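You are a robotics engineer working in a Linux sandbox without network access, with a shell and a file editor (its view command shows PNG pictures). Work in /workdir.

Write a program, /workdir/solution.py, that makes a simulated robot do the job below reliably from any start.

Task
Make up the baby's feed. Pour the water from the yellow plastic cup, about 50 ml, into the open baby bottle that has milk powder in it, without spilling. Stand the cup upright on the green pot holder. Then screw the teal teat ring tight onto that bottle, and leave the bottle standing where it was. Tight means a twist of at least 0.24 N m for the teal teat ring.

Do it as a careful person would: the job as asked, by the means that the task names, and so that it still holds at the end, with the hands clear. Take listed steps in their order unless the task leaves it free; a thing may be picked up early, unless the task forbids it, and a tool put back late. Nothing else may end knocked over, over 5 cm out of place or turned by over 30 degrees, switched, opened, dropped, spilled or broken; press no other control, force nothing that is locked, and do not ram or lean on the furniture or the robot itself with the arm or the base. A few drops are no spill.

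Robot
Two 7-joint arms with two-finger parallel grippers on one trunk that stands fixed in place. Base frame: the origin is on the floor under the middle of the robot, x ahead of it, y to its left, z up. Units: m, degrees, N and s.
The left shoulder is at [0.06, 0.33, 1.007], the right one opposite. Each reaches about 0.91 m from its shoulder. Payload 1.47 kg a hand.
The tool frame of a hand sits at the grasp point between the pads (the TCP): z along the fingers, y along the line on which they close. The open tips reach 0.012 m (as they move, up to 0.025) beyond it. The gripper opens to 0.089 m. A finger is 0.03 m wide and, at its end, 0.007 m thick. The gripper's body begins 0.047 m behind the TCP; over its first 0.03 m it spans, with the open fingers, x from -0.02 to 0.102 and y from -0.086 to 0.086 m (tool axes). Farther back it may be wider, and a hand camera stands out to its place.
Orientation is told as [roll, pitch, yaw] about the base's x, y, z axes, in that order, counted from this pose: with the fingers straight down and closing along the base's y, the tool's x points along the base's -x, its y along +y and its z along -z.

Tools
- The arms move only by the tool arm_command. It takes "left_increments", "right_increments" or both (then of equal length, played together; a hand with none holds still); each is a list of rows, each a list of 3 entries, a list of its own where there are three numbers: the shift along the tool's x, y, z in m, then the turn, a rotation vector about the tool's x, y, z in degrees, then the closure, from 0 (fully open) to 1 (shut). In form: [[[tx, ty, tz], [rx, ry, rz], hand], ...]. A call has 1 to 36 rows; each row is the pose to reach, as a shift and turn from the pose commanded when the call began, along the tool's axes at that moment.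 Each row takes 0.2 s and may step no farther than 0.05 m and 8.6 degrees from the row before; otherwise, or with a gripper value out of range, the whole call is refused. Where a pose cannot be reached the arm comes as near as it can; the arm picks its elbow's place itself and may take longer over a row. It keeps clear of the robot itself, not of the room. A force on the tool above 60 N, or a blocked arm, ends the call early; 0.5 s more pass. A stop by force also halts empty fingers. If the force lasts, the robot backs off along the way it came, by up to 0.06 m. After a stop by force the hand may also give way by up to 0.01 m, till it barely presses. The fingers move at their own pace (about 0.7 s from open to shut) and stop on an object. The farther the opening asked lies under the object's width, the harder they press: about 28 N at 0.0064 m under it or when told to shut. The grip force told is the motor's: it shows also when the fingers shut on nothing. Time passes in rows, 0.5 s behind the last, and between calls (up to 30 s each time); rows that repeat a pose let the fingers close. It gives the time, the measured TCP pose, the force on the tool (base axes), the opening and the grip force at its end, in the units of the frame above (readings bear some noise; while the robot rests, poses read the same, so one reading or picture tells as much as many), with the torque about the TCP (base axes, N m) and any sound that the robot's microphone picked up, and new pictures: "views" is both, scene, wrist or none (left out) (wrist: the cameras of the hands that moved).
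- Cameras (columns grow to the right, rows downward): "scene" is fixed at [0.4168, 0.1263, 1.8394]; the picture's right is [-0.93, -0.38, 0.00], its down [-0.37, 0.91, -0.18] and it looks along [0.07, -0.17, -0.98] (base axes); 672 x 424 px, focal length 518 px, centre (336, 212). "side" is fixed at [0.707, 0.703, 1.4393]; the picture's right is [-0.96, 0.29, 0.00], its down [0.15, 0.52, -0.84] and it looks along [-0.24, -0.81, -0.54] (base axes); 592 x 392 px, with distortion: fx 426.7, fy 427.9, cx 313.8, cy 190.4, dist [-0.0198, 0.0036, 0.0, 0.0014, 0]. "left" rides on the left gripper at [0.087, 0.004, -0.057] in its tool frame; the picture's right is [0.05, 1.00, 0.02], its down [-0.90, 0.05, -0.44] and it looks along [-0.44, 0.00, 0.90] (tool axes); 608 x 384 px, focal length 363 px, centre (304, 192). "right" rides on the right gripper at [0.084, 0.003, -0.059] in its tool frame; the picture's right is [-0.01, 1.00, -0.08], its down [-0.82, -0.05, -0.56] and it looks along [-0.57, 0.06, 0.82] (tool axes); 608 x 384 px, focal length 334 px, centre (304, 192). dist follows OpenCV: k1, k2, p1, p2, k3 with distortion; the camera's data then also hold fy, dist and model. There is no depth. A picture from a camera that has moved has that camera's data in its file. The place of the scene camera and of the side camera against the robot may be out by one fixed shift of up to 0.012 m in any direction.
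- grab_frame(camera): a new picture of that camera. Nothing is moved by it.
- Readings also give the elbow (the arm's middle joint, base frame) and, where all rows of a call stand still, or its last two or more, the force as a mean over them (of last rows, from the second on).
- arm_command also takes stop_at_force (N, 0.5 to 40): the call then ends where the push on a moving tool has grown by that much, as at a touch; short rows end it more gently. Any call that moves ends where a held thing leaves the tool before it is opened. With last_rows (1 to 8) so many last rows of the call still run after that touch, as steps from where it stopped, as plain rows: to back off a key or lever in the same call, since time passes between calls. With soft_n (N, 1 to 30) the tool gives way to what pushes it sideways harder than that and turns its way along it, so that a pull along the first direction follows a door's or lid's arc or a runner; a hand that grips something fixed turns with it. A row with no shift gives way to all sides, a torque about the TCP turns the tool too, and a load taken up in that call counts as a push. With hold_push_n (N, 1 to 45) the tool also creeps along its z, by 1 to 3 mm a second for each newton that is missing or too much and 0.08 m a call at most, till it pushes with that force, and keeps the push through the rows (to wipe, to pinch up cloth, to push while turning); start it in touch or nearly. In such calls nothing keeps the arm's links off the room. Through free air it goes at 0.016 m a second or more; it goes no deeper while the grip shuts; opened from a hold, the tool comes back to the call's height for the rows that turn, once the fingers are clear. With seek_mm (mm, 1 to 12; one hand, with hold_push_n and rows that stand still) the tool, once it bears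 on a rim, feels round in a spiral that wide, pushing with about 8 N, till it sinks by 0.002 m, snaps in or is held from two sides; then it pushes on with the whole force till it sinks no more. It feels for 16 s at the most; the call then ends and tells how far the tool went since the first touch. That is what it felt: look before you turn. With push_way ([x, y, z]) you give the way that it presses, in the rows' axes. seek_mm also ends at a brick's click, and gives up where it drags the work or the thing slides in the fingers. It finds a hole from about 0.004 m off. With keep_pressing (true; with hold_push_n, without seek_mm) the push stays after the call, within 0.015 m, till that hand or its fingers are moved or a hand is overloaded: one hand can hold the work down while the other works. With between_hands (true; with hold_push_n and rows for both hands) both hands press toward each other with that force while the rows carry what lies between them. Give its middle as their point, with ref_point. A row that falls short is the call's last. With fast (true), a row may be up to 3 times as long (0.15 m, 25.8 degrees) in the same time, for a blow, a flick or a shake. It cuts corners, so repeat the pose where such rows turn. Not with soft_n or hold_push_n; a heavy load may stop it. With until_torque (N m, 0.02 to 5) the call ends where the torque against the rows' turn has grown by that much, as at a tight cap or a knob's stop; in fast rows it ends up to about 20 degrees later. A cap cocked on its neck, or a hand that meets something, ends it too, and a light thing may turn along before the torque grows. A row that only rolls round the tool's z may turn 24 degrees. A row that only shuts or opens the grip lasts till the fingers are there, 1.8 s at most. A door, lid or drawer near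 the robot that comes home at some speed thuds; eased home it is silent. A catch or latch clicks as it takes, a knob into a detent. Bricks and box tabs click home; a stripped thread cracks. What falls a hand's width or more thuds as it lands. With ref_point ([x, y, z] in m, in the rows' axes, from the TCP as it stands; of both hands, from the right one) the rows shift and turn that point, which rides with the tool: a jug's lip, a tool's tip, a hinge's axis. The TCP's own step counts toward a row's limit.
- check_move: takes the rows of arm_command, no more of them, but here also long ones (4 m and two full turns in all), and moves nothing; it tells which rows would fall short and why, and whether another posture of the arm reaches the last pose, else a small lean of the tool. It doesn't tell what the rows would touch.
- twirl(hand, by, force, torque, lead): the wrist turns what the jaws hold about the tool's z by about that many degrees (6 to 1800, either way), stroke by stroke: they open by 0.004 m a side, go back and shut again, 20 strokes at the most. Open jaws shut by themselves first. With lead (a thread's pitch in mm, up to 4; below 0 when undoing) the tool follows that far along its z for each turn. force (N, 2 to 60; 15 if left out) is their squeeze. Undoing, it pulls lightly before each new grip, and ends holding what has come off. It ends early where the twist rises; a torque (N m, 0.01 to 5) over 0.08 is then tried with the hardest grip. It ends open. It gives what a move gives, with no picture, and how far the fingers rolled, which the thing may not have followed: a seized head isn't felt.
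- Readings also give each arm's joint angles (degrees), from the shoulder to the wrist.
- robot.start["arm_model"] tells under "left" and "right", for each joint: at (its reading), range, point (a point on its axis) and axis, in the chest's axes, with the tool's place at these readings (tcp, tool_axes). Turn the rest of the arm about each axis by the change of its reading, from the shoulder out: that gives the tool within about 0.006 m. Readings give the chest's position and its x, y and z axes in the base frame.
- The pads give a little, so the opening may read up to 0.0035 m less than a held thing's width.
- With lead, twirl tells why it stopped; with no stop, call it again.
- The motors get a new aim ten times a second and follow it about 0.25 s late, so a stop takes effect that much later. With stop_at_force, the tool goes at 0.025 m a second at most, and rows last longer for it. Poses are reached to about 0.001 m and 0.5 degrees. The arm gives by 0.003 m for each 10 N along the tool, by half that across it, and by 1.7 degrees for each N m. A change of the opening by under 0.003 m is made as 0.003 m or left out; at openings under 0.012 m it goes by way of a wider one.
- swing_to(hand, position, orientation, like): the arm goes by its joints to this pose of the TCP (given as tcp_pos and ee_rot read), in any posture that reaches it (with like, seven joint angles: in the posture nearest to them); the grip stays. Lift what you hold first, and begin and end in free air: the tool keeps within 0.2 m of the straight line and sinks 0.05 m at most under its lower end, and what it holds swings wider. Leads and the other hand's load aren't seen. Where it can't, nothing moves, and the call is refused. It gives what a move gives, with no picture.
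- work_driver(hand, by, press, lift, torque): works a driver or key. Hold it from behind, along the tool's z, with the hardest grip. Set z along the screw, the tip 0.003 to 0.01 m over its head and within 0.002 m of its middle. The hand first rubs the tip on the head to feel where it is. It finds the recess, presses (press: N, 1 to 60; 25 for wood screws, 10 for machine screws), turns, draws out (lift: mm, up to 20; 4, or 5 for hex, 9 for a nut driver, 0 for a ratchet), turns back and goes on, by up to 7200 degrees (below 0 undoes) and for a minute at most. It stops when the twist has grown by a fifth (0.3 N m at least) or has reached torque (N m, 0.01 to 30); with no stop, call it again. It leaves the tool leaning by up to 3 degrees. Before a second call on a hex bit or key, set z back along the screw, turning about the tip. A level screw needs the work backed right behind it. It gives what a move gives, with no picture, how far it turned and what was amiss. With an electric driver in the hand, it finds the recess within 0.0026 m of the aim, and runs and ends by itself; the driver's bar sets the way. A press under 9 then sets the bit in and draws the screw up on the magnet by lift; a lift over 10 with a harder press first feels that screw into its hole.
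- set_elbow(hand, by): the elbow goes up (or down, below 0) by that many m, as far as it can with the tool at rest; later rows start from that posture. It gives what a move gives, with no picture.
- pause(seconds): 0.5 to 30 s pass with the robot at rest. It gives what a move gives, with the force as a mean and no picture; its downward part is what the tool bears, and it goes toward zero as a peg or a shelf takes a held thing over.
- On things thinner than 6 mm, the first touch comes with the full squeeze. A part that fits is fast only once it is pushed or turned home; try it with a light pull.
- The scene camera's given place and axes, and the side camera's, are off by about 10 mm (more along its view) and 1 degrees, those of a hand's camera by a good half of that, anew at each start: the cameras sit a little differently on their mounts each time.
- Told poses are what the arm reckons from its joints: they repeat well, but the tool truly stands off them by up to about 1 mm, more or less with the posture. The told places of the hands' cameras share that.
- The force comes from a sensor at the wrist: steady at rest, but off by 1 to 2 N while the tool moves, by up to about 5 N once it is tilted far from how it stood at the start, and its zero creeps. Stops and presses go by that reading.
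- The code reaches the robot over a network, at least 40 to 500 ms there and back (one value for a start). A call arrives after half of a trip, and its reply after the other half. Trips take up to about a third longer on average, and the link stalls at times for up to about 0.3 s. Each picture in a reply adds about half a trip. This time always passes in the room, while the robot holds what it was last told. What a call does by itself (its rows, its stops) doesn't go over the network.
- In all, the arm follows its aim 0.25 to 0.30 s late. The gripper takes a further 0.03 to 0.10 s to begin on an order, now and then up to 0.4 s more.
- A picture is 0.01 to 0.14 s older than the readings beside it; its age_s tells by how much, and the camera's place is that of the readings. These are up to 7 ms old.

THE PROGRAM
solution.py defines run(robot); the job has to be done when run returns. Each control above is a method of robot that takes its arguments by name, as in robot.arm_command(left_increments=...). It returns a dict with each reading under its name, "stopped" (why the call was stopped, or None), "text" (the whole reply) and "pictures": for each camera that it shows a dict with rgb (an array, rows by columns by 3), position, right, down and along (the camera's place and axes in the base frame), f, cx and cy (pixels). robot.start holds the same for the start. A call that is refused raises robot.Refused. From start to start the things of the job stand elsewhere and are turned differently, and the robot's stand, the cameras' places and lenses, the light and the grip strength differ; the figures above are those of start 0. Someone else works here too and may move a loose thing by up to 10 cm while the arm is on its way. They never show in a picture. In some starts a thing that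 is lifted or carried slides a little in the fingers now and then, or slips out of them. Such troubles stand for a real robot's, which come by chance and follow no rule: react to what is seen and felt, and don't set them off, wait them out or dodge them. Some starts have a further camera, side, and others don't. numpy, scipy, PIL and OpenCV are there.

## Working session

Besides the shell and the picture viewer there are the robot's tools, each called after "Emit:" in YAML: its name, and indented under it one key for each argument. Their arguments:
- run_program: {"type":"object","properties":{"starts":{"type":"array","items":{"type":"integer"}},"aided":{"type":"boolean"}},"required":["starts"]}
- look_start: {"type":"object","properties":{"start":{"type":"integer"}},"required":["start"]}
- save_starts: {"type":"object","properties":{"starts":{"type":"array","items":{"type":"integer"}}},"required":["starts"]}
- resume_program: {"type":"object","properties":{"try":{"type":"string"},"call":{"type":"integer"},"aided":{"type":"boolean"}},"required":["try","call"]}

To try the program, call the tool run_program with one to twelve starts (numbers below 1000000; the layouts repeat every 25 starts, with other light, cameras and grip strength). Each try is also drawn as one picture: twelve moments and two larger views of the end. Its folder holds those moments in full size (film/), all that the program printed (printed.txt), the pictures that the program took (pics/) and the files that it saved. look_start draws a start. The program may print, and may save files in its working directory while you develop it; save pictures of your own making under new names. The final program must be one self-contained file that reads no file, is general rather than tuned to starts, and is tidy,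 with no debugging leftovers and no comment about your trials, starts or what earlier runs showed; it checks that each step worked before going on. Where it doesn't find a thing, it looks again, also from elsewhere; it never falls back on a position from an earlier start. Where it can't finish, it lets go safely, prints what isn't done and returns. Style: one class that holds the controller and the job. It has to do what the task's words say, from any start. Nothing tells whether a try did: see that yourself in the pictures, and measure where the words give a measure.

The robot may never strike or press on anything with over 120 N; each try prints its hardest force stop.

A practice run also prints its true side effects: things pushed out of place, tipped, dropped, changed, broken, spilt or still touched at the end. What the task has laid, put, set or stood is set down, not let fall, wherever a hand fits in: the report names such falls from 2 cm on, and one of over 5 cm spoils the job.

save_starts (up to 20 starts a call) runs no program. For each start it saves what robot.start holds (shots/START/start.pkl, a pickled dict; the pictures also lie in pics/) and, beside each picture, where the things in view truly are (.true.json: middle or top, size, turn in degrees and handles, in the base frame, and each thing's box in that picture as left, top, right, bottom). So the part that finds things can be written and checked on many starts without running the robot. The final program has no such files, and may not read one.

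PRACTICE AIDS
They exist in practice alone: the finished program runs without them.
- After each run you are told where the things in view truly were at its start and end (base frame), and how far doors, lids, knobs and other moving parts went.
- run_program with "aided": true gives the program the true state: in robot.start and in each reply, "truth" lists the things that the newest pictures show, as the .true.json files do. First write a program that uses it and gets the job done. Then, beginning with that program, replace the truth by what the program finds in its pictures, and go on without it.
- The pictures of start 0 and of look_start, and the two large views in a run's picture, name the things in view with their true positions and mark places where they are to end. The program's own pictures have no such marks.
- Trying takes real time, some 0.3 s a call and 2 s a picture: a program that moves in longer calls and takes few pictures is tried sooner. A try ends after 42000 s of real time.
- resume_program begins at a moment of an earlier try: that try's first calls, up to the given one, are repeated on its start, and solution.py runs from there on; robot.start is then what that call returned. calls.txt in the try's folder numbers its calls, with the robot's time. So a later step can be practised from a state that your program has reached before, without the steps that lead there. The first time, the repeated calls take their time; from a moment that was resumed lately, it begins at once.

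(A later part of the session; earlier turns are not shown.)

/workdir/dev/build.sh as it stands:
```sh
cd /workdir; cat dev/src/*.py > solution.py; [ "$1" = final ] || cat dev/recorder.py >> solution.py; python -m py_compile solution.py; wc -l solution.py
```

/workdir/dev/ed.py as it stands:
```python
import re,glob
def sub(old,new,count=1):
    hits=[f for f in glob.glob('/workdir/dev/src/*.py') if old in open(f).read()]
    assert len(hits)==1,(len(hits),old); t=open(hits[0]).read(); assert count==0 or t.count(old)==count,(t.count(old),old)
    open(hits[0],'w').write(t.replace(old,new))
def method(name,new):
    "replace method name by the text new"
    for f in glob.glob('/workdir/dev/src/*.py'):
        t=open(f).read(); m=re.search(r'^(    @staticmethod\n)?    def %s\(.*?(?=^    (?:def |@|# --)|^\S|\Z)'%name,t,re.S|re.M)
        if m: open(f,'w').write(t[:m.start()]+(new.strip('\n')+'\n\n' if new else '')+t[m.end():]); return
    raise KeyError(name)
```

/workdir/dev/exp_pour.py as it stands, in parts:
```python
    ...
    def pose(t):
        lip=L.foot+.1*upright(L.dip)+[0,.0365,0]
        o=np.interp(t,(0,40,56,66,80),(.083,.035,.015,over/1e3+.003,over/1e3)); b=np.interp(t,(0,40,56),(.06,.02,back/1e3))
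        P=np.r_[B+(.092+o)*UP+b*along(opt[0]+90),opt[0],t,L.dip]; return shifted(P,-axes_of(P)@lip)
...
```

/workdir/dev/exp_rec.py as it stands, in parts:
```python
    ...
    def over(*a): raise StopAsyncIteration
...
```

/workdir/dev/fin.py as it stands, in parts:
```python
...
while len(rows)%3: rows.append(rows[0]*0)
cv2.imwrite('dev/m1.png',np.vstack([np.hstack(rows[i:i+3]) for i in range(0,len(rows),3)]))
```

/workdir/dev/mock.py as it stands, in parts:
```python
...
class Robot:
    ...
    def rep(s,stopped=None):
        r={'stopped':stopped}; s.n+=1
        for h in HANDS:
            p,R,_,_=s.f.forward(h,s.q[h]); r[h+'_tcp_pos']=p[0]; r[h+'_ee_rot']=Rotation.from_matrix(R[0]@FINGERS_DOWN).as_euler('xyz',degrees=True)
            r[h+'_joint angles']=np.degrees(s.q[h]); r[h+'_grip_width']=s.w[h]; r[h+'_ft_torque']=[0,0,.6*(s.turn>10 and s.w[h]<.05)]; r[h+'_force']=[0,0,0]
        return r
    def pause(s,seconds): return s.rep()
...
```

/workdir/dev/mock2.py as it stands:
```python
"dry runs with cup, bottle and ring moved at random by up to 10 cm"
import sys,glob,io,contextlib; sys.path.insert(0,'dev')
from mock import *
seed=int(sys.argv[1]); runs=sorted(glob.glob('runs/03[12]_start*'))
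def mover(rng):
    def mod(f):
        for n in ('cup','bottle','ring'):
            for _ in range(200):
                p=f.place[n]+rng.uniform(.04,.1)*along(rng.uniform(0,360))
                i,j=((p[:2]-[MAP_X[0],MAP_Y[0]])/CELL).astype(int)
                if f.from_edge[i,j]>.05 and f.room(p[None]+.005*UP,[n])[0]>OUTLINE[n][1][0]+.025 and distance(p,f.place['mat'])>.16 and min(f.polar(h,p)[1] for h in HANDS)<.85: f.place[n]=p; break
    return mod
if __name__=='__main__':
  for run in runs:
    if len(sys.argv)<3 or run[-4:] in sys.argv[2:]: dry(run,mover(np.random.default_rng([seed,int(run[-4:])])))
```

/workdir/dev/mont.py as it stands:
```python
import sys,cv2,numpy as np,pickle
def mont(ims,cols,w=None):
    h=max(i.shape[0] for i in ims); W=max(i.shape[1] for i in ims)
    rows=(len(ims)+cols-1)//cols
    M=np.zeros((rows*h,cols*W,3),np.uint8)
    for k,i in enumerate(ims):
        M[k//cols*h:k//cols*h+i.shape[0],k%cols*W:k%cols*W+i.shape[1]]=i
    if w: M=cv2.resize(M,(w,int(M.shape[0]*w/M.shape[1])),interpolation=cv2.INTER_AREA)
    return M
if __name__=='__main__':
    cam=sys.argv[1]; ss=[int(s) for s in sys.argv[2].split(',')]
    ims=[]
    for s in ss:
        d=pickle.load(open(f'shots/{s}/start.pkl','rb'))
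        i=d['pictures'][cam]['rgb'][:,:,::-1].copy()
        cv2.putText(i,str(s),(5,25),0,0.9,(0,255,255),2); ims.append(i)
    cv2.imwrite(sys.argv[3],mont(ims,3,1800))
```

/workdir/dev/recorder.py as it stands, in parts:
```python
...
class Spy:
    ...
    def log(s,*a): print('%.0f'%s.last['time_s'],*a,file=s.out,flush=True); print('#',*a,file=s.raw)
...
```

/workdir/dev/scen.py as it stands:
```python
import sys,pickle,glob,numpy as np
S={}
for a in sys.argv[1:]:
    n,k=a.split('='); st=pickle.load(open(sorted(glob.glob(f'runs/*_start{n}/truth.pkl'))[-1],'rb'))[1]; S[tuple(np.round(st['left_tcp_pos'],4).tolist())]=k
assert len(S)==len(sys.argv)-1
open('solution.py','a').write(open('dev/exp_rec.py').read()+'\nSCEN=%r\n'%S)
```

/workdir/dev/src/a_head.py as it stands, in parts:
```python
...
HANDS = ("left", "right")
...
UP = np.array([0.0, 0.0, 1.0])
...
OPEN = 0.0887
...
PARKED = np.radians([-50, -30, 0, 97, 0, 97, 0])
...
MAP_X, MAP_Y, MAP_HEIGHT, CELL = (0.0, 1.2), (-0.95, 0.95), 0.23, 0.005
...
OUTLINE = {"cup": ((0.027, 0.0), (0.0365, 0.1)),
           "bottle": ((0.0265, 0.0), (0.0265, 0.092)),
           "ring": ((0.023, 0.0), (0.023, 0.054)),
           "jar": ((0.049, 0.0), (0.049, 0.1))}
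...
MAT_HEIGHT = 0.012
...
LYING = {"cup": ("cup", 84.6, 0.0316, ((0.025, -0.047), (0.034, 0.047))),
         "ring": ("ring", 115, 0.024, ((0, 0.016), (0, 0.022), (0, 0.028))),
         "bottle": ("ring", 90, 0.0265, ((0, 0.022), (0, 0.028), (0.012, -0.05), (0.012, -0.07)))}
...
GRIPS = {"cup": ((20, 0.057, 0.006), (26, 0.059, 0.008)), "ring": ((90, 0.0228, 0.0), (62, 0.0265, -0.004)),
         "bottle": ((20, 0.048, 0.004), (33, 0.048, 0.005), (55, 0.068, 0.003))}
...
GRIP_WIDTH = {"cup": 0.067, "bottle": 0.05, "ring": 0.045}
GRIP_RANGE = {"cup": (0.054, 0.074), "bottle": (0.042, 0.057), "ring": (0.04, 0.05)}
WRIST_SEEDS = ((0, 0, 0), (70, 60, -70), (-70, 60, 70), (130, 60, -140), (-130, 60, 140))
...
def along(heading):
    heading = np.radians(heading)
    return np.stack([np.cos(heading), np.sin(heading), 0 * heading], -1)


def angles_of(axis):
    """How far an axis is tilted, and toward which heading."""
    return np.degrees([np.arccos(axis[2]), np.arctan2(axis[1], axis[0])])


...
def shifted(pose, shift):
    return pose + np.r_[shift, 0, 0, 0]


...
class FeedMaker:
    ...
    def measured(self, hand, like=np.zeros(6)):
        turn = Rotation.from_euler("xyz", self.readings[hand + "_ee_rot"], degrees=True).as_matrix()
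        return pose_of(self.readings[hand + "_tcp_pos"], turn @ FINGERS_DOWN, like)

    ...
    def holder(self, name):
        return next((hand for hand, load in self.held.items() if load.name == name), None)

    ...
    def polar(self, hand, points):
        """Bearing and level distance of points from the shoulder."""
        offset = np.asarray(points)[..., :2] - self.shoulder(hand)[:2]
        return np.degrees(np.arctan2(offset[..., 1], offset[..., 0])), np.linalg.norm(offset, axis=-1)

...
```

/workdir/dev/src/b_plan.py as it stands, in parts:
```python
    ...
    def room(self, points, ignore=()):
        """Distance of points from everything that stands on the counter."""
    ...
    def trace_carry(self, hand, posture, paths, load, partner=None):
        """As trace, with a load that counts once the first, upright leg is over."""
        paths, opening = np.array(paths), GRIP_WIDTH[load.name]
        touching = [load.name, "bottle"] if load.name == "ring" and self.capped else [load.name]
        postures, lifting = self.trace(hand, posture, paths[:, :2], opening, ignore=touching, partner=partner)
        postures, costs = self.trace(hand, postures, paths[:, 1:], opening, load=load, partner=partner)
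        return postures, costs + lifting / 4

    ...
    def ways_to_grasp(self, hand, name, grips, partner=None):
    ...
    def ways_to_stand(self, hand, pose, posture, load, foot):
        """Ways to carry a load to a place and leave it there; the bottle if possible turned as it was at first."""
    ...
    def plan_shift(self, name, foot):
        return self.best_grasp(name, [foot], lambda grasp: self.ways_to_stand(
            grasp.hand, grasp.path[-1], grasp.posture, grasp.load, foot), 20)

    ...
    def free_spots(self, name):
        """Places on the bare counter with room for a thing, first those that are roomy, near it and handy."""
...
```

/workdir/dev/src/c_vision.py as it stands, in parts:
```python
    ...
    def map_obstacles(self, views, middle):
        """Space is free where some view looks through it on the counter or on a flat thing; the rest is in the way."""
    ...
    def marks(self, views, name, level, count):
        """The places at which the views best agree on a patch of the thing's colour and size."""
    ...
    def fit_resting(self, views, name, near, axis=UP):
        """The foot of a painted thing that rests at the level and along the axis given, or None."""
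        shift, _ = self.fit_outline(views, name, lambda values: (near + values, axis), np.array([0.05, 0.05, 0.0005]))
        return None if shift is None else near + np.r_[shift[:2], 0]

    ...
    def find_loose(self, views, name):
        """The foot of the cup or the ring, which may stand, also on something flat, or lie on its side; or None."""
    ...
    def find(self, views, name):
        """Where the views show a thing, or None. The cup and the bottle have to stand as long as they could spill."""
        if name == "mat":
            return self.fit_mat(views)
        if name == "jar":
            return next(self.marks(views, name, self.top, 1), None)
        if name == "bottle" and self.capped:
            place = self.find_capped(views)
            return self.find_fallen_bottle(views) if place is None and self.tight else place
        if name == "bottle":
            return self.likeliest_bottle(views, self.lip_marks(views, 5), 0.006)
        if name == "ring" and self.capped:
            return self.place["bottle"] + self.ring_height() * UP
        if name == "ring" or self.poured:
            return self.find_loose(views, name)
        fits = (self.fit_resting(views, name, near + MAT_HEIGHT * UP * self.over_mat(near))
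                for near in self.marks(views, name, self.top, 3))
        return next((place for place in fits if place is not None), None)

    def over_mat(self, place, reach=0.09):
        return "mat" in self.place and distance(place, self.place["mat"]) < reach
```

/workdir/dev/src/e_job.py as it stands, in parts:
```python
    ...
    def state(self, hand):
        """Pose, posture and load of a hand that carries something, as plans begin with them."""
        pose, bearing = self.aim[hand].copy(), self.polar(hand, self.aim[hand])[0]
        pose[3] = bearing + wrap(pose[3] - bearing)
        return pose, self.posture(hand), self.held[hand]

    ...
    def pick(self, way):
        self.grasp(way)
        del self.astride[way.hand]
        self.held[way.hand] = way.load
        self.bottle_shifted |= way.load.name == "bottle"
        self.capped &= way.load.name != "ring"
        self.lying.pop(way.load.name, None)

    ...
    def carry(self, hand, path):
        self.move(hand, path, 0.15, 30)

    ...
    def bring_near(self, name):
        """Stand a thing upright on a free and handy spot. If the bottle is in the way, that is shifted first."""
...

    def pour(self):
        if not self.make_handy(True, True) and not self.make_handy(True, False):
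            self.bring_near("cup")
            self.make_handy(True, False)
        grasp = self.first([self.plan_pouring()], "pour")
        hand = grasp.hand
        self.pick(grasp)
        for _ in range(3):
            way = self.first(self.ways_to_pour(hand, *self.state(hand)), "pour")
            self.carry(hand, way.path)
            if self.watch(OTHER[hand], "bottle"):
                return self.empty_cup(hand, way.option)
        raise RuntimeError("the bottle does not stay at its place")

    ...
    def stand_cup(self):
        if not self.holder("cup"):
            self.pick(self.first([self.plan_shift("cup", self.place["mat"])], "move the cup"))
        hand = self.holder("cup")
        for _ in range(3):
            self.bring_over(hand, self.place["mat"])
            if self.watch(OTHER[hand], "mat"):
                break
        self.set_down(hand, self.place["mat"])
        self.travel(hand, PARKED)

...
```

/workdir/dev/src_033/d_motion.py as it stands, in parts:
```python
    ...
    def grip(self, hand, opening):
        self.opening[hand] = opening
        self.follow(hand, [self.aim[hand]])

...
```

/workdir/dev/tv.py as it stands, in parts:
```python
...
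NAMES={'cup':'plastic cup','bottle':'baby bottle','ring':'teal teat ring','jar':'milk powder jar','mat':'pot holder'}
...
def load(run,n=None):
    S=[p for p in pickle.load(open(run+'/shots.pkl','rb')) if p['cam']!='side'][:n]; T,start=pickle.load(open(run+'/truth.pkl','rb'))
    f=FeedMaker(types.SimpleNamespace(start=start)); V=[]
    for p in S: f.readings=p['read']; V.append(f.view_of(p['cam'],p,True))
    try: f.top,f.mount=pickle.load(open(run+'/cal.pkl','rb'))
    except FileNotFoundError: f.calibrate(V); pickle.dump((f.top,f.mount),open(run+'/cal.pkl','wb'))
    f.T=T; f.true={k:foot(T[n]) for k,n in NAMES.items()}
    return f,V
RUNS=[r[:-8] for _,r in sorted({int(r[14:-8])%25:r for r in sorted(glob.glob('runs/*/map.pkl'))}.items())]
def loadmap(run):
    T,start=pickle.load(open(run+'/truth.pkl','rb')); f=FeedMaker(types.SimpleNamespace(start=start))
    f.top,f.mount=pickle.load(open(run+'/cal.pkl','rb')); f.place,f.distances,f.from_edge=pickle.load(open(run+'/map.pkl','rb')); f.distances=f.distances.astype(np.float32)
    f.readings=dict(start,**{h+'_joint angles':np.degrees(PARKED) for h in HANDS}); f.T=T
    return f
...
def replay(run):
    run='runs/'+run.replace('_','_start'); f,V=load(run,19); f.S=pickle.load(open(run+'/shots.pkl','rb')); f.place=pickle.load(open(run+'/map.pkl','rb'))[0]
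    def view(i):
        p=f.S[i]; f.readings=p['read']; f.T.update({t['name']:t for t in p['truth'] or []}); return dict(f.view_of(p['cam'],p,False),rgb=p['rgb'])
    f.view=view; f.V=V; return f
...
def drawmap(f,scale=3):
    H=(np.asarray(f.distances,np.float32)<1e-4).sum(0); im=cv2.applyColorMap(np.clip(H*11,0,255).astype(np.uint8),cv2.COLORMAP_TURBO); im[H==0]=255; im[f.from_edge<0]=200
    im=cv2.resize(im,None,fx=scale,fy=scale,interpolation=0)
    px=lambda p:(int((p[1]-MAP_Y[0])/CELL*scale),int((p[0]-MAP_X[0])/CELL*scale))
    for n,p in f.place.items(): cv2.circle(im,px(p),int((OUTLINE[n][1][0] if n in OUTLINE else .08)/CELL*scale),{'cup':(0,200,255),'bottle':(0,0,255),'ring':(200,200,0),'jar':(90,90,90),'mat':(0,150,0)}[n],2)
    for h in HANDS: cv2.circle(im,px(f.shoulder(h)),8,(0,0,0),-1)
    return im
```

```bash
cd /workdir && cat > dev/e1.py <<'E'
from ed import *
method('over_mat','')
sub('''        if name == "ring" or self.poured:
            return self.find_loose(views, name)
        fits = (self.fit_resting(views, name, near + MAT_HEIGHT * UP * self.over_mat(near))
                for near in self.marks(views, name, self.top, 3))
        return next((place for place in fits if place is not None), None)
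''','''        return self.find_loose(views, name)
''')
sub(''' The cup and the bottle have to stand as long as they could spill.''',''' Notes its axis if it has fallen over.''')
sub('''    def pour(self):
''','''    def pour(self):
        if "cup" in self.lying:
            raise RuntimeError("the cup has fallen over with its water")
''')
E
(cd dev && python e1.py) && sh dev/build.sh; cat > dev/mock3.py <<'E'
"planning coverage for a lying cup / capped bottle"
import sys,glob; sys.path.insert(0,'dev')
from mock import *
name=sys.argv[1]; runs=sorted(glob.glob('runs/03[12]_start*'))[::2]; rng=np.random.default_rng(0); n=ok=0
for run in runs:
    f=loadmap(run); f.robot=Robot(f); f.readings=f.robot.rep(); f.aim={h:f.measured(h) for h in HANDS}; f.poured=True
    if name=='bottle': f.tight=f.capped=True; del f.place['ring']; f.place['cup']=f.place['mat']; goal=f.place['bottle']; src=next(f.free_spots('bottle'))
    else: goal=f.place['mat']; src=f.place['bottle']
    for _ in range(999):
        c=src+(goal-src)*rng.uniform(0,.8)+rng.normal(0,.05,3); c[2]=f.top+LYING[name][2]; i,j=((c[:2]-[MAP_X[0],MAP_Y[0]])/CELL).astype(int)
        if f.room(c[None],[name])[0]>.075 and f.from_edge[i,j]>.05: break
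    out=[]; t=time.time()
    for az in range(0,360,45):
        tl=np.radians(LYING[name][1]); a=along(az)*np.sin(tl)+UP*np.cos(tl); f.lying={name:a}; f.place[name]=c-.055*a
        w=f.plan_shift(name,goal); out.append('   -   ' if w is None else '%s%2d/%3.1f'%(w.hand[0],w.load.dip,w.cost)); n+=1; ok+=w is not None
    print(run[-4:],'%.2f'%min(f.polar(h,c)[1] for h in HANDS),'room%.2f'%f.room(c[None],[name])[0],*out,'%.0fs'%(time.time()-t),flush=True)
print(name,ok,n)
E
export OMP_NUM_THREADS=1; python dev/mock3.py cup > dev/mk1.txt 2>&1 & python dev/mock3.py bottle > dev/mk2.txt 2>&1; wait; cat dev/mk[12].txt
```

```text
1632 solution.py
2002 0.56 room0.11 r 0/2.1 l 0/3.5 r10/1.8 r 0/2.0 l26/1.6 l26/1.5 r10/1.8 r10/1.7 5s
2004 0.80 room0.10    -       -       -       -       -       -       -       -    0s
2007 0.61 room0.12 r 0/4.3 l 0/1.9 l10/1.9 l26/1.8 l26/1.8 l10/2.3 l26/1.6 r10/1.7 5s
2021 0.59 room0.09 r10/1.7 l 0/1.8 r 0/1.9 r26/1.7 l26/1.9 l26/1.7 r26/1.7 r 0/2.0 5s
2023 0.52 room0.08 r10/2.0 l10/1.9 r26/1.5 r26/1.7 l26/1.8 l26/1.7 l 0/2.4 r26/1.6 6s
2008 0.50 room0.09 r10/1.9 l 0/1.9 r26/1.5 r26/1.6 l26/1.8 l26/1.6 r26/1.8 r26/1.6 6s
2013 0.47 room0.08 r10/3.1 l26/1.6 r26/1.7 r26/1.5 r26/1.7 l42/4.9 r 0/2.0 r 0/3.5 4s
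2020 0.55 room0.09 r 0/1.7 l 0/1.7 l10/1.6 r10/1.9 r42/1.9 l10/1.9 r 0/3.7 l10/1.7 4s
2031 0.46 room0.08    -       -    l26/2.0 l26/2.1 l26/1.7    -       -       -    1s
2042 0.92 room0.10    -       -       -       -       -       -       -       -    0s
cup 59 80
2002 0.51 room0.14 r10/1.5 r10/1.7 r10/1.9 r20/2.0 r33/2.2 r10/1.7 r10/1.5 r10/1.4 2s
2004 0.63 room0.09 r10/3.8 r10/3.0 r20/1.9 r20/2.3 r33/3.2 r10/4.2    -       -    2s
2007 0.49 room0.10 l10/1.3 r10/1.4 r10/1.4 r10/1.5 l10/1.7 l10/1.5 l10/1.3 r10/1.4 3s
2021 0.49 room0.15 r10/1.5 r10/1.4 r10/1.3 r10/1.5 r33/2.9 r10/1.5 r10/1.3 r10/1.3 2s
2023 0.44 room0.15 r10/1.5 r10/1.4 r10/1.3 r10/1.5 r33/1.9 r10/1.6 r10/1.4 r10/1.3 3s
2008 0.42 room0.16 r10/1.6 r10/1.4 r10/1.3 r10/1.5    -    r10/1.6 r10/1.3 r10/1.4 2s
2013 0.52 room0.09 l10/1.3 l10/1.4 r10/1.3 r10/1.4 r10/1.6 r33/1.8 r10/1.5 r10/1.4 3s
2020 0.48 room0.17 l10/1.4 r10/1.4 r10/1.3 r10/1.4 r10/1.6 l33/1.6 r10/1.4 r10/1.3 3s
2031 0.50 room0.11 l10/1.6 l20/1.7 l10/3.7 l20/1.8 l33/3.2 l10/1.9 l10/1.7 l10/1.5 2s
2042 0.79 room0.09    -       -       -       -       -       -       -       -    0s
bottle 69 80
```

```bash
cd /workdir && cat > dev/e1.py <<'E'
from ed import *
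sub('"cup": (0.054, 0.074)','"cup": (0.054, 0.077)')
sub('''        if not self.holder("cup"):
            self.pick(''','''        if not self.holder("cup"):
            if self.plan_shift("cup", self.place["mat"]) is None:
                self.bring_near("cup")
            self.pick(''')
E
(cd dev && python e1.py) && sh dev/build.sh; cp -r dev/src dev/src_034; cat > dev/t1.py <<'E'
import sys; sys.path.insert(0,'dev')
from tv import *
for run in sorted(glob.glob('runs/03[12]_start*')+glob.glob('runs/027*'))[int(sys.argv[1])::2]:
    f,V=load(run,19); old=pickle.load(open(run+'/map.pkl','rb'))[0]
    print(run[-4:],*['%.1f'%(np.linalg.norm(f.find(V,n)-old[n])*1e3) for n in('cup','ring')],*f.lying,end=' | ',flush=True)
E
export OMP_NUM_THREADS=1; python dev/t1.py 0 > dev/mk1.txt 2>&1 & python dev/t1.py 1 > dev/mk2.txt 2>&1; wait; cat dev/mk[12].txt
cp dev/exp_rec.py dev/exp_rec_old.py; cat > dev/exp_rec.py <<'E'

def experiment(f,spy):
    kind=SCEN.get(tuple(np.round(spy.start['left_tcp_pos'],4).tolist())); spy.log('SCENARIO',kind); print(kind); rng=np.random.default_rng(int(spy.start['left_tcp_pos'][0]*1e4)); done=[]
    def over(*a): raise StopAsyncIteration
    if kind=='cup': f.cap=over
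    g=f.bring_over
    def bring_over(h,foot):
        L=f.held[h]
        if done or L.name!=kind or not (f.tight if kind=='bottle' else f.poured): return g(h,foot)
        done.append(1); pose,q,_=f.state(h); ways=[]
        for s in itertools.islice(f.free_spots(kind),14):
            if f.from_edge[int(s[0]/CELL),int((s[1]+.95)/CELL)]<.1: continue
            for hd in f.polar(h,s)[0]+np.arange(-150,151,50):
                end=np.r_[s+.05*UP,hd,0,L.dip+70]; ways.append([pose,np.r_[pose[:2],f.top+.2,pose[3:]],shifted(end,.15*UP),end])
        c=f.trace_carry(h,q,ways,L)[1]+rng.uniform(0,4,len(ways)); assert np.isfinite(c.min())
        f.carry(h,np.array(ways[c.argmin()])); f.astride[h]=f.held.pop(h).name; f.grip(h,OPEN); spy.pause(seconds=1); raise RuntimeError('laid over')
    f.bring_over=bring_over
    m=f.map_obstacles
    def mapped(*a): m(*a); spy.log('LYING',{n:(angles_of(x),(f.place[n]+x*OUTLINE[n][1][1]/2-spy.T[NAMES[n]]['centre'])*1e3) for n,x in f.lying.items()})
    f.map_obstacles=mapped
E
python dev/scen.py 2003=cup 2021=cup 2013=cup 2020=cup 2002=bottle 2022=bottle 2026=bottle 2040=bottle
```

```text
1634 solution.py
1013 0.0 0.5 | 1028 0.2 1.0 | 1030 0.0 0.8 | 1033 0.0 0.4 | 1044 0.0 0.7 | Traceback (most recent call last):
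  File "/workdir/dev/t1.py", line 4, in <module>
    f,V=load(run,19); old=pickle.load(open(run+'/map.pkl','rb'))[0]
        ~~~~^^^^^^^^
  File "/workdir/dev/tv.py", line 16, in load
    f.T=T; f.true={k:foot(T[n]) for k,n in NAMES.items()}
                          ~^^^
KeyError: 'plastic cup'
1027 0.0 0.5 | 1029 0.0 0.5 | 1032 0.0 0.6 | 1035 0.0 0.6 | 1045 0.1 0.5 | Traceback (most recent call last):
  File "/workdir/dev/t1.py", line 4, in <module>
    f,V=load(run,19); old=pickle.load(open(run+'/map.pkl','rb'))[0]
        ~~~~^^^^^^^^
  File "/workdir/dev/tv.py", line 16, in load
    f.T=T; f.true={k:foot(T[n]) for k,n in NAMES.items()}
                          ~^^^
KeyError: 'plastic cup'
```

Emit:
run_program:
  starts: [3007,2003,2021,2013,2020,2002,2022,2026,2040]
  aided: true

```text
start 3007: the program ran to its end; ended at 370 s after 189 calls; force stops 0; side effects: none; picture: runs/034_start3007/film.png
truly, at the start (base frame, m): plastic cup middle [0.58, 0.092, 0.897], turned -3.0 degrees; baby bottle middle [0.515, -0.113, 0.893], turned 31.0 degrees; pot holder middle [0.653, 0.254, 0.853], turned -82.0 degrees; teal teat ring middle [0.519, -0.199, 0.874], turned -112.0 degrees
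truly, at the end (base frame, m): plastic cup middle [0.651, 0.247, 0.907], turned -3.0 degrees; baby bottle middle [0.515, -0.112, 0.893], turned 30.0 degrees; pot holder middle [0.653, 0.254, 0.853], turned -82.0 degrees; kettle switch middle [0.633, -0.479, 1.036], turned to 0.0 degrees (shut 0.0, open 12.0)
truly, parts that move: kettle switch turns from 0 (shut) to 12 (open) degrees: 0 at the start, 0 to 0 on the way, 0 at the end; left socket switch turns from -7 (shut) to 7 (open) degrees: -7 at the start, -7 to -7 on the way, -7 at the end; kettle lid turns from 0 (shut) to 80 (open) degrees: -0 at the start, -0 to -0 on the way, -0 at the end; right middle cupboard door turns from 0 (shut) to 92 (open) degrees: 0 at the start, 0 to 0 on the way, 0 at the end
None
The ring is tight at 0.41 N m after 790 degrees.
The feed is made up.

start 2003: the program crashed; ended at 144 s after 72 calls; force stops 0; side effects: child cup is still touched; picture: runs/034_start2003/film.png
truly, at the start (base frame, m): plastic cup middle [0.498, -0.25, 0.9], turned -68.0 degrees; baby bottle middle [0.561, -0.134, 0.896], turned -107.0 degrees; pot holder middle [0.704, 0.227, 0.856], turned -1.0 degrees; kettle switch middle [0.682, -0.404, 1.038], turned to 0.0 degrees (shut 0.0, open 12.0); teal teat ring middle [0.644, -0.219, 0.877], turned -121.0 degrees
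truly, at the end (base frame, m): plastic cup middle [0.471, -0.096, 1.023], turned -72.0 degrees; baby bottle middle [0.561, -0.134, 0.896], turned -107.0 degrees; pot holder middle [0.704, 0.227, 0.856], turned -1.0 degrees; teal teat ring middle [0.644, -0.219, 0.877], turned -121.0 degrees; jar lid middle [0.729, -0.161, 0.857], turned -48.0 degrees; kettle switch middle [0.682, -0.404, 1.038], turned to 0.0 degrees (shut 0.0, open 12.0); milk powder jar middle [0.832, -0.016, 0.897], turned -117.0 degrees; measuring scoop middle [0.849, -0.029, 0.891], turned 152.0 degrees; electric kettle middle [0.762, -0.405, 0.947], turned 180.0 degrees; kettle lid middle [0.789, -0.405, 1.035], turned to -0.0 degrees (shut 0.0, open 80.0)
truly, parts that move: kettle switch turns from 0 (shut) to 12 (open) degrees: 0 at the start, 0 to 0 on the way, 0 at the end; kettle lid turns from 0 (shut) to 80 (open) degrees: -0 at the start, -0 to -0 on the way, -0 at the end
cup
Traceback (most recent call last):
  File "solution.py", line 1631, in run
    try: f.run()
         ~~~~~^^
  File "solution.py", line 1567, in run
    if self.succeeds(step):
       ~~~~~~~~~~~~~^^^^^^
  File "solution.py", line 1559, in succeeds
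    step()
    ~~~~^^
  File "solution.py", line 1543, in work
    self.stand_cup()
    ~~~~~~~~~~~~~~^^
  File "solution.py", line 1418, in stand_cup
    self.bring_over(hand, self.place["mat"])
    ~~~~~~~~~~~~~~~^^^^^^^^^^^^^^^^^^^^^^^^^
  File "solution.py", line 1649, in bring_over
    c=f.trace_carry(h,q,ways,L)[1]+rng.uniform(0,4,len(ways)); assert np.isfinite(c.min())
                                                                      ~~~~~~~~~~~^^^^^^^^^
AssertionError

start 2021: the program crashed; ended at 143 s after 70 calls; force stops 0; side effects: child cup is still touched; picture: runs/034_start2021/film.png
truly, at the start (base frame, m): plastic cup middle [0.566, -0.104, 0.902], turned 159.0 degrees; baby bottle middle [0.497, -0.286, 0.898], turned -173.0 degrees; pot holder middle [0.722, 0.218, 0.858], turned -1.0 degrees; teal teat ring middle [0.589, -0.309, 0.879], turned -37.0 degrees
truly, at the end (base frame, m): plastic cup middle [0.537, -0.198, 0.976], turned 115.0 degrees; baby bottle middle [0.497, -0.286, 0.898], turned -173.0 degrees; pot holder middle [0.722, 0.218, 0.858], turned -1.0 degrees; teal teat ring middle [0.589, -0.309, 0.879], turned -37.0 degrees; jar lid middle [0.674, -0.144, 0.859], turned -138.0 degrees; milk powder jar middle [0.794, -0.056, 0.899], turned -114.0 degrees; measuring scoop middle [0.812, -0.068, 0.893], turned 155.0 degrees; electric kettle middle [0.772, -0.496, 0.949], turned -144.0 degrees; kettle lid middle [0.794, -0.481, 1.037], turned to -0.0 degrees (shut 0.0, open 80.0); kettle switch middle [0.707, -0.542, 1.04], turned to 0.0 degrees (shut 0.0, open 12.0)
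truly, parts that move: kettle switch turns from 0 (shut) to 12 (open) degrees: 0 at the start, 0 to 0 on the way, 0 at the end; kettle lid turns from 0 (shut) to 80 (open) degrees: -0 at the start, -0 to -0 on the way, -0 at the end
cup
Traceback (most recent call last):
  File "solution.py", line 1631, in run
    try: f.run()
         ~~~~~^^
  File "solution.py", line 1567, in run
    if self.succeeds(step):
       ~~~~~~~~~~~~~^^^^^^
  File "solution.py", line 1559, in succeeds
    step()
    ~~~~^^
  File "solution.py", line 1543, in work
    self.stand_cup()
    ~~~~~~~~~~~~~~^^
  File "solution.py", line 1418, in stand_cup
    self.bring_over(hand, self.place["mat"])
    ~~~~~~~~~~~~~~~^^^^^^^^^^^^^^^^^^^^^^^^^
  File "solution.py", line 1649, in bring_over
    c=f.trace_carry(h,q,ways,L)[1]+rng.uniform(0,4,len(ways)); assert np.isfinite(c.min())
                                                                      ~~~~~~~~~~~^^^^^^^^^
AssertionError

start 2013: the program crashed; ended at 157 s after 71 calls; force stops 0; side effects: child cup is still touched; picture: runs/034_start2013/film.png
truly, at the start (base frame, m): plastic cup middle [0.446, -0.17, 0.904], turned -58.0 degrees; baby bottle middle [0.491, -0.05, 0.9], turned -7.0 degrees; pot holder middle [0.428, 0.235, 0.86], turned -105.0 degrees
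truly, at the end (base frame, m): plastic cup middle [0.485, 0.047, 1.03], turned -48.0 degrees; baby bottle middle [0.491, -0.05, 0.9], turned -7.0 degrees; pot holder middle [0.428, 0.235, 0.86], turned -105.0 degrees; jar lid middle [0.604, -0.099, 0.861], turned -114.0 degrees; milk powder jar middle [0.713, -0.007, 0.901], turned -107.0 degrees; teal teat ring middle [0.555, -0.26, 0.881], turned -120.0 degrees
truly, parts that move: kettle switch turns from 0 (shut) to 12 (open) degrees: 0 at the start, 0 to 0 on the way, 0 at the end; kettle lid turns from 0 (shut) to 80 (open) degrees: -0 at the start, -0 to -0 on the way, -0 at the end
cup
Traceback (most recent call last):
  File "solution.py", line 1631, in run
    try: f.run()
         ~~~~~^^
  File "solution.py", line 1567, in run
    if self.succeeds(step):
       ~~~~~~~~~~~~~^^^^^^
  File "solution.py", line 1559, in succeeds
    step()
    ~~~~^^
  File "solution.py", line 1543, in work
    self.stand_cup()
    ~~~~~~~~~~~~~~^^
  File "solution.py", line 1418, in stand_cup
    self.bring_over(hand, self.place["mat"])
    ~~~~~~~~~~~~~~~^^^^^^^^^^^^^^^^^^^^^^^^^
  File "solution.py", line 1649, in bring_over
    c=f.trace_carry(h,q,ways,L)[1]+rng.uniform(0,4,len(ways)); assert np.isfinite(c.min())
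                                                                      ~~~~~~~~~~~^^^^^^^^^
AssertionError

start 2020: the program crashed; ended at 142 s after 72 calls; force stops 0; side effects: child cup is still touched; picture: runs/034_start2020/film.png
truly, at the start (base frame, m): plastic cup middle [0.725, -0.2, 0.901], turned -9.0 degrees; baby bottle middle [0.51, -0.175, 0.897], turned 101.0 degrees; pot holder middle [0.504, 0.141, 0.857], turned 28.0 degrees
truly, at the end (base frame, m): plastic cup middle [0.424, -0.216, 1.025], turned -15.0 degrees; baby bottle middle [0.51, -0.175, 0.897], turned 101.0 degrees; pot holder middle [0.504, 0.141, 0.857], turned 28.0 degrees; teal teat ring middle [0.611, -0.243, 0.878], turned -123.0 degrees; jar lid middle [0.735, -0.088, 0.858], turned -113.0 degrees; kettle switch middle [0.785, -0.418, 1.039], turned to 0.0 degrees (shut 0.0, open 12.0); milk powder jar middle [0.723, 0.054, 0.898], turned -76.0 degrees; measuring scoop middle [0.744, 0.056, 0.892], turned -167.0 degrees
truly, parts that move: kettle lid turns from 0 (shut) to 80 (open) degrees: -0 at the start, -0 to -0 on the way, -0 at the end; kettle switch turns from 0 (shut) to 12 (open) degrees: 0 at the start, 0 to 0 on the way, 0 at the end
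cup
Traceback (most recent call last):
  File "solution.py", line 1631, in run
    try: f.run()
         ~~~~~^^
  File "solution.py", line 1567, in run
    if self.succeeds(step):
       ~~~~~~~~~~~~~^^^^^^
  File "solution.py", line 1559, in succeeds
    step()
    ~~~~^^
  File "solution.py", line 1543, in work
    self.stand_cup()
    ~~~~~~~~~~~~~~^^
  File "solution.py", line 1418, in stand_cup
    self.bring_over(hand, self.place["mat"])
    ~~~~~~~~~~~~~~~^^^^^^^^^^^^^^^^^^^^^^^^^
  File "solution.py", line 1649, in bring_over
    c=f.trace_carry(h,q,ways,L)[1]+rng.uniform(0,4,len(ways)); assert np.isfinite(c.min())
                                                                      ~~~~~~~~~~~^^^^^^^^^
AssertionError

start 2002: the program crashed; ended at 457 s after 215 calls; force stops 0; side effects: bottle was pushed out of place; bottle is still touched; picture: runs/034_start2002/film.png
truly, at the start (base frame, m): plastic cup middle [0.573, -0.164, 0.903], turned 67.0 degrees; baby bottle middle [0.707, -0.244, 0.899], turned -10.0 degrees; pot holder middle [0.515, 0.212, 0.859], turned 83.0 degrees; kettle switch middle [0.612, -0.509, 1.041], turned to 0.0 degrees (shut 0.0, open 12.0); teal teat ring middle [0.598, -0.252, 0.88], turned -121.0 degrees
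truly, at the end (base frame, m): plastic cup middle [0.524, 0.211, 0.913], turned 126.0 degrees; baby bottle middle [0.46, -0.27, 0.899], turned -11.0 degrees; pot holder middle [0.515, 0.212, 0.859], turned 83.0 degrees; teal teat ring middle [0.46, -0.27, 0.959], turned 92.0 degrees; jar lid middle [0.7, -0.139, 0.86], turned -92.0 degrees; electric kettle middle [0.684, -0.475, 0.949], turned -155.0 degrees; kettle switch middle [0.612, -0.509, 1.041], turned to 0.0 degrees (shut 0.0, open 12.0); kettle lid middle [0.709, -0.464, 1.038], turned to -0.0 degrees (shut 0.0, open 80.0); measuring scoop middle [0.72, -0.026, 0.894], turned 120.0 degrees; milk powder jar middle [0.712, -0.006, 0.9], turned -150.0 degrees
truly, parts that move: kettle switch turns from 0 (shut) to 12 (open) degrees: 0 at the start, 0 to 0 on the way, 0 at the end; ceiling light switch turns from -7 (shut) to 7 (open) degrees: 7 at the start, 7 to 7 on the way, 7 at the end; kettle lid turns from 0 (shut) to 80 (open) degrees: -0 at the start, -0 to -0 on the way, -0 at the end
bottle
The ring is tight at 0.43 N m after 791 degrees.
Traceback (most recent call last):
  File "solution.py", line 1631, in run
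    try: f.run()
         ~~~~~^^
  File "solution.py", line 1567, in run
    if self.succeeds(step):
       ~~~~~~~~~~~~~^^^^^^
  File "solution.py", line 1559, in succeeds
    step()
    ~~~~^^
  File "solution.py", line 1547, in work
    self.return_bottle()
    ~~~~~~~~~~~~~~~~~~^^
  File "solution.py", line 1554, in return_bottle
    self.shift("bottle", self.home)
    ~~~~~~~~~~^^^^^^^^^^^^^^^^^^^^^
  File "solution.py", line 1613, in w
    r=g(*a,**k)
  File "solution.py", line 1310, in shift
    self.bring_over(way.hand, foot)
    ~~~~~~~~~~~~~~~^^^^^^^^^^^^^^^^
  File "solution.py", line 1649, in bring_over
    c=f.trace_carry(h,q,ways,L)[1]+rng.uniform(0,4,len(ways)); assert np.isfinite(c.min())
                                                                      ~~~~~~~~~~~^^^^^^^^^
AssertionError

start 2022: the program ran to its end; ended at 674 s after 347 calls; force stops 0; side effects: bottle tipped; bottle was pushed out of place; picture: runs/034_start2022/film.png
truly, at the start (base frame, m): plastic cup middle [0.475, -0.078, 0.895], turned 2.0 degrees; baby bottle middle [0.693, -0.249, 0.891], turned 159.0 degrees; pot holder middle [0.439, 0.144, 0.85], turned -118.0 degrees; teal teat ring middle [0.508, -0.176, 0.872], turned -108.0 degrees; milk powder jar middle [0.607, -0.033, 0.892], turned -105.0 degrees; kettle switch middle [0.591, -0.486, 1.033], turned to 0.0 degrees (shut 0.0, open 12.0); measuring scoop middle [0.626, -0.041, 0.885], turned 164.0 degrees
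truly, at the end (base frame, m): plastic cup middle [0.437, 0.139, 0.905], turned -16.0 degrees; baby bottle middle [0.486, -0.075, 0.871], turned -132.0 degrees; pot holder middle [0.439, 0.144, 0.85], turned -118.0 degrees; kettle switch middle [0.591, -0.486, 1.033], turned to 0.0 degrees (shut 0.0, open 12.0)
truly, parts that move: kettle switch turns from 0 (shut) to 12 (open) degrees: 0 at the start, 0 to 0 on the way, 0 at the end; kettle lid turns from 0 (shut) to 80 (open) degrees: -0 at the start, -0 to -0 on the way, -0 at the end
bottle
The ring is tight at 0.41 N m after 794 degrees.
Trouble: laid over
Trouble: there is no clear way to move the bottle
Trouble: there is no clear way to move the bottle
Trouble: there is no clear way to move the bottle
Trouble: there is no clear way to move the bottle
Not done: putting the bottle back

start 2026: the program ran to its end; ended at 522 s after 284 calls; force stops 0; side effects: none; picture: runs/034_start2026/film.png
truly, at the start (base frame, m): plastic cup middle [0.415, 0.072, 0.896], turned -10.0 degrees; baby bottle middle [0.609, -0.259, 0.892], turned -86.0 degrees; pot holder middle [0.67, 0.179, 0.852], turned -155.0 degrees; kettle switch middle [0.581, -0.389, 1.035], turned to 0.0 degrees (shut 0.0, open 12.0); teal teat ring middle [0.545, -0.203, 0.873], turned -115.0 degrees
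truly, at the end (base frame, m): plastic cup middle [0.675, 0.173, 0.907], turned 26.0 degrees; baby bottle middle [0.613, -0.264, 0.892], turned -82.0 degrees; pot holder middle [0.671, 0.179, 0.852], turned -155.0 degrees; kettle switch middle [0.581, -0.389, 1.035], turned to 0.0 degrees (shut 0.0, open 12.0)
truly, parts that move: kettle switch turns from 0 (shut) to 12 (open) degrees: 0 at the start, 0 to 0 on the way, 0 at the end; ceiling light switch turns from -7 (shut) to 7 (open) degrees: 7 at the start, 7 to 7 on the way, 7 at the end; sink light switch turns from -7 (shut) to 7 (open) degrees: -7 at the start, -7 to -7 on the way, -7 at the end; left socket switch turns from -7 (shut) to 7 (open) degrees: -7 at the start, -7 to -7 on the way, -7 at the end; right socket switch turns from -7 (shut) to 7 (open) degrees: -7 at the start, -7 to -7 on the way, -7 at the end; kettle lid turns from 0 (shut) to 80 (open) degrees: -0 at the start, -0 to -0 on the way, -0 at the end
bottle
The ring is tight at 0.42 N m after 791 degrees.
Trouble: laid over
The feed is made up.

start 2040: the program crashed; ended at 420 s after 216 calls; force stops 0; side effects: bottle was pushed out of place; bottle is still touched; picture: runs/034_start2040/film.png
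truly, at the start (base frame, m): plastic cup middle [0.575, -0.001, 0.901], turned -121.0 degrees; baby bottle middle [0.821, 0.093, 0.897], turned 50.0 degrees; pot holder middle [0.496, 0.326, 0.856], turned 121.0 degrees
truly, at the end (base frame, m): plastic cup middle [0.493, 0.324, 0.91], turned -104.0 degrees; baby bottle middle [0.481, 0.11, 0.897], turned 50.0 degrees; pot holder middle [0.497, 0.326, 0.856], turned 121.0 degrees; teal teat ring middle [0.481, 0.11, 0.956], turned -40.0 degrees; milk powder jar middle [0.68, 0.114, 0.898], turned -60.0 degrees; measuring scoop middle [0.7, 0.122, 0.891], turned -151.0 degrees; jar lid middle [0.716, -0.016, 0.857], turned -77.0 degrees
truly, parts that move: left socket switch turns from -7 (shut) to 7 (open) degrees: -7 at the start, -7 to -7 on the way, -7 at the end; right socket switch turns from -7 (shut) to 7 (open) degrees: -7 at the start, -7 to -7 on the way, -7 at the end; kettle switch turns from 0 (shut) to 12 (open) degrees: 0 at the start, 0 to 0 on the way, 0 at the end; kettle lid turns from 0 (shut) to 80 (open) degrees: -0 at the start, -0 to -0 on the way, -0 at the end
bottle
The ring is tight at 0.41 N m after 792 degrees.
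Traceback (most recent call last):
  File "solution.py", line 1631, in run
    try: f.run()
         ~~~~~^^
  File "solution.py", line 1567, in run
    if self.succeeds(step):
       ~~~~~~~~~~~~~^^^^^^
  File "solution.py", line 1559, in succeeds
    step()
    ~~~~^^
  File "solution.py", line 1547, in work
    self.return_bottle()
    ~~~~~~~~~~~~~~~~~~^^
  File "solution.py", line 1554, in return_bottle
    self.shift("bottle", self.home)
    ~~~~~~~~~~^^^^^^^^^^^^^^^^^^^^^
  File "solution.py", line 1613, in w
    r=g(*a,**k)
  File "solution.py", line 1310, in shift
    self.bring_over(way.hand, foot)
    ~~~~~~~~~~~~~~~^^^^^^^^^^^^^^^^
  File "solution.py", line 1649, in bring_over
    c=f.trace_carry(h,q,ways,L)[1]+rng.uniform(0,4,len(ways)); assert np.isfinite(c.min())
                                                                      ~~~~~~~~~~~^^^^^^^^^
AssertionError
```

```bash
cd /workdir; sed -n '/clear_hands/,$p' runs/034_start2026/log.txt | cut -c1-170; grep LYING runs/034_start2022/log.txt; sed -i "s/for k,n in NAMES.items()}/for k,n in NAMES.items() if n in T}/" dev/tv.py; grep -n -A8 "def replay" dev/tv.py | cut -c1-220; export OMP_NUM_THREADS=1; sed -i "s/+glob.glob('runs\/027\*')//" dev/t1.py; python dev/t1.py 0 > dev/mk1.txt 2>&1 & python dev/t1.py 1 > dev/mk2.txt 2>&1; wait; cat dev/mk[12].txt
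```

```text
413 clear_hands call 220 pic 47
475   map_obstacles top 0.8478 0.846 mat [672 175] [ 1.7 -3.7] cup [674 171] [-0.5 -1.3] bottle [454  49] [-37.9  25.2] jar [730 -44] [-1.  0.]
475 LYING {'bottle': (array([ 90.6, -34.9]), array([-0.2, -1.2,  1. ]))}
475 shift call 265 pic 67 bottle [ 608.8 -260.5  847.1]
475 grasp call 265 pic 67 bottle right 1.4 [-34.9   0.  100.6] [32 24  2 98 10 60 64]
493   refit bottle pic 67 [-0.6  1.1] err [-38.5  26.3] q0.00
495   refit bottle pic 68 [-0.4  0.1] err [-38.9  26.4] q0.00
495   refit bottle pic 68 [ 0.5 -0.3] err [-38.4  26. ] q0.00
500   grasp w50.4
511   touch_down 1.6
516   refit bottle pic 69 [ 4.3 -3.5] err [ 0.2 -0. ] q0.00
522 end real 1950
70 LYING {}
531 LYING {'bottle': (array([ 86.2, -44.3]), array([ 1. , -1.8, -4. ]))}
604 LYING {'bottle': (array([ 86.5, -43.6]), array([ 0.2, -2. , -3.8]))}
674 LYING {'bottle': (array([ 85.8, -43.7]), array([ 0.7, -2.1, -4. ]))}
36:def replay(run):
37-    run='runs/'+run.replace('_','_start'); f,V=load(run,19); f.S=pickle.load(open(run+'/shots.pkl','rb')); f.place=pickle.load(open(run+'/map.pkl','rb'))[0]
38-    def view(i):
39-        p=f.S[i]; f.readings=p['read']; f.T.update({t['name']:t for t in p['truth'] or []}); return dict(f.view_of(p['cam'],p,False),rgb=p['rgb'])
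40-    f.view=view; f.V=V; return f
41-def overlay(f,v,name,foot,axis):
42-    im=np.clip(v['rgb'],0,255).astype(np.uint8)[:,:,::-1].copy(); P=f.project(v,f.circles(PAINTED[name],foot,axis))
43-    for u in P: cv2.circle(im,tuple(np.clip(u,-999,999).round().astype(int)),1,(0,0,255),-1)
44-    for u in f.edge_pixels(v,name,foot,axis,.007):
2002 0.0 0.0 | 2004 0.0 0.0 | 2007 0.0 0.0 | 2021 0.0 0.1 | 2023 0.0 0.0 | 2008 0.0 0.0 | 2013 0.0 0.0 | 2020 0.0 0.0 | 2031 0.0 0.0 | 2042 0.0 0.0 | 2003 0.0 0.0 | 2005 0.0 0.0 | 2018 0.0 0.0 | 2022 0.0 0.0 | 2024 0.0 0.0 | 2010 0.0 0.0 | 2019 0.0 0.1 | 2026 0.0 0.0 | 2040 0.0 0.0 | 2049 0.0 0.0 | 
```

```bash
cd /workdir && cat > dev/t1.py <<'E'
import sys; sys.path.insert(0,'dev')
from tv import *
f=replay('034_2022'); ks=[i for i,p in enumerate(f.S) if p['cam']=='scene' and 'survey' in p['tag']]; print(ks)
V=[f.view(i) for i in range(ks[1],ks[1]+19)]; f.tight=f.capped=f.poured=True; home=f.place['bottle']; del f.place['ring']
for n in ('cup','bottle'): f.place[n]=f.find(V,n)
f.map_obstacles(V,np.array([.5,0,0])); f.readings=dict(f.readings,**{h+'_joint angles':np.degrees(PARKED) for h in HANDS})
for h in HANDS:
    W=f.ways_to_grasp(h,'bottle',GRIPS['bottle']); print(h,[(w.load.dip,round(w.cost,1),len(f.ways_to_stand(h,w.path[-1],w.posture,w.load,home))) for w in W])
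pickle.dump((f.place,f.lying,f.distances.astype(np.float16),home),open('dev/l22.pkl','wb'))
m=drawmap(f,4)[240:720,440:960]; s=V[0]['rgb'][:,:,::-1]
cv2.imwrite('dev/m1.png',mont([m,s],2,1100))
E
python dev/t1.py; grep "grasp call" runs/031_start2022/log.txt | tail -1
```

```text
[0, 48, 67, 86]
left []
right []
423 grasp call 208 pic 45 bottle left 0.7 [-29.7   0.   20. ] [  72   35   -6   99 -115   36  139]
```

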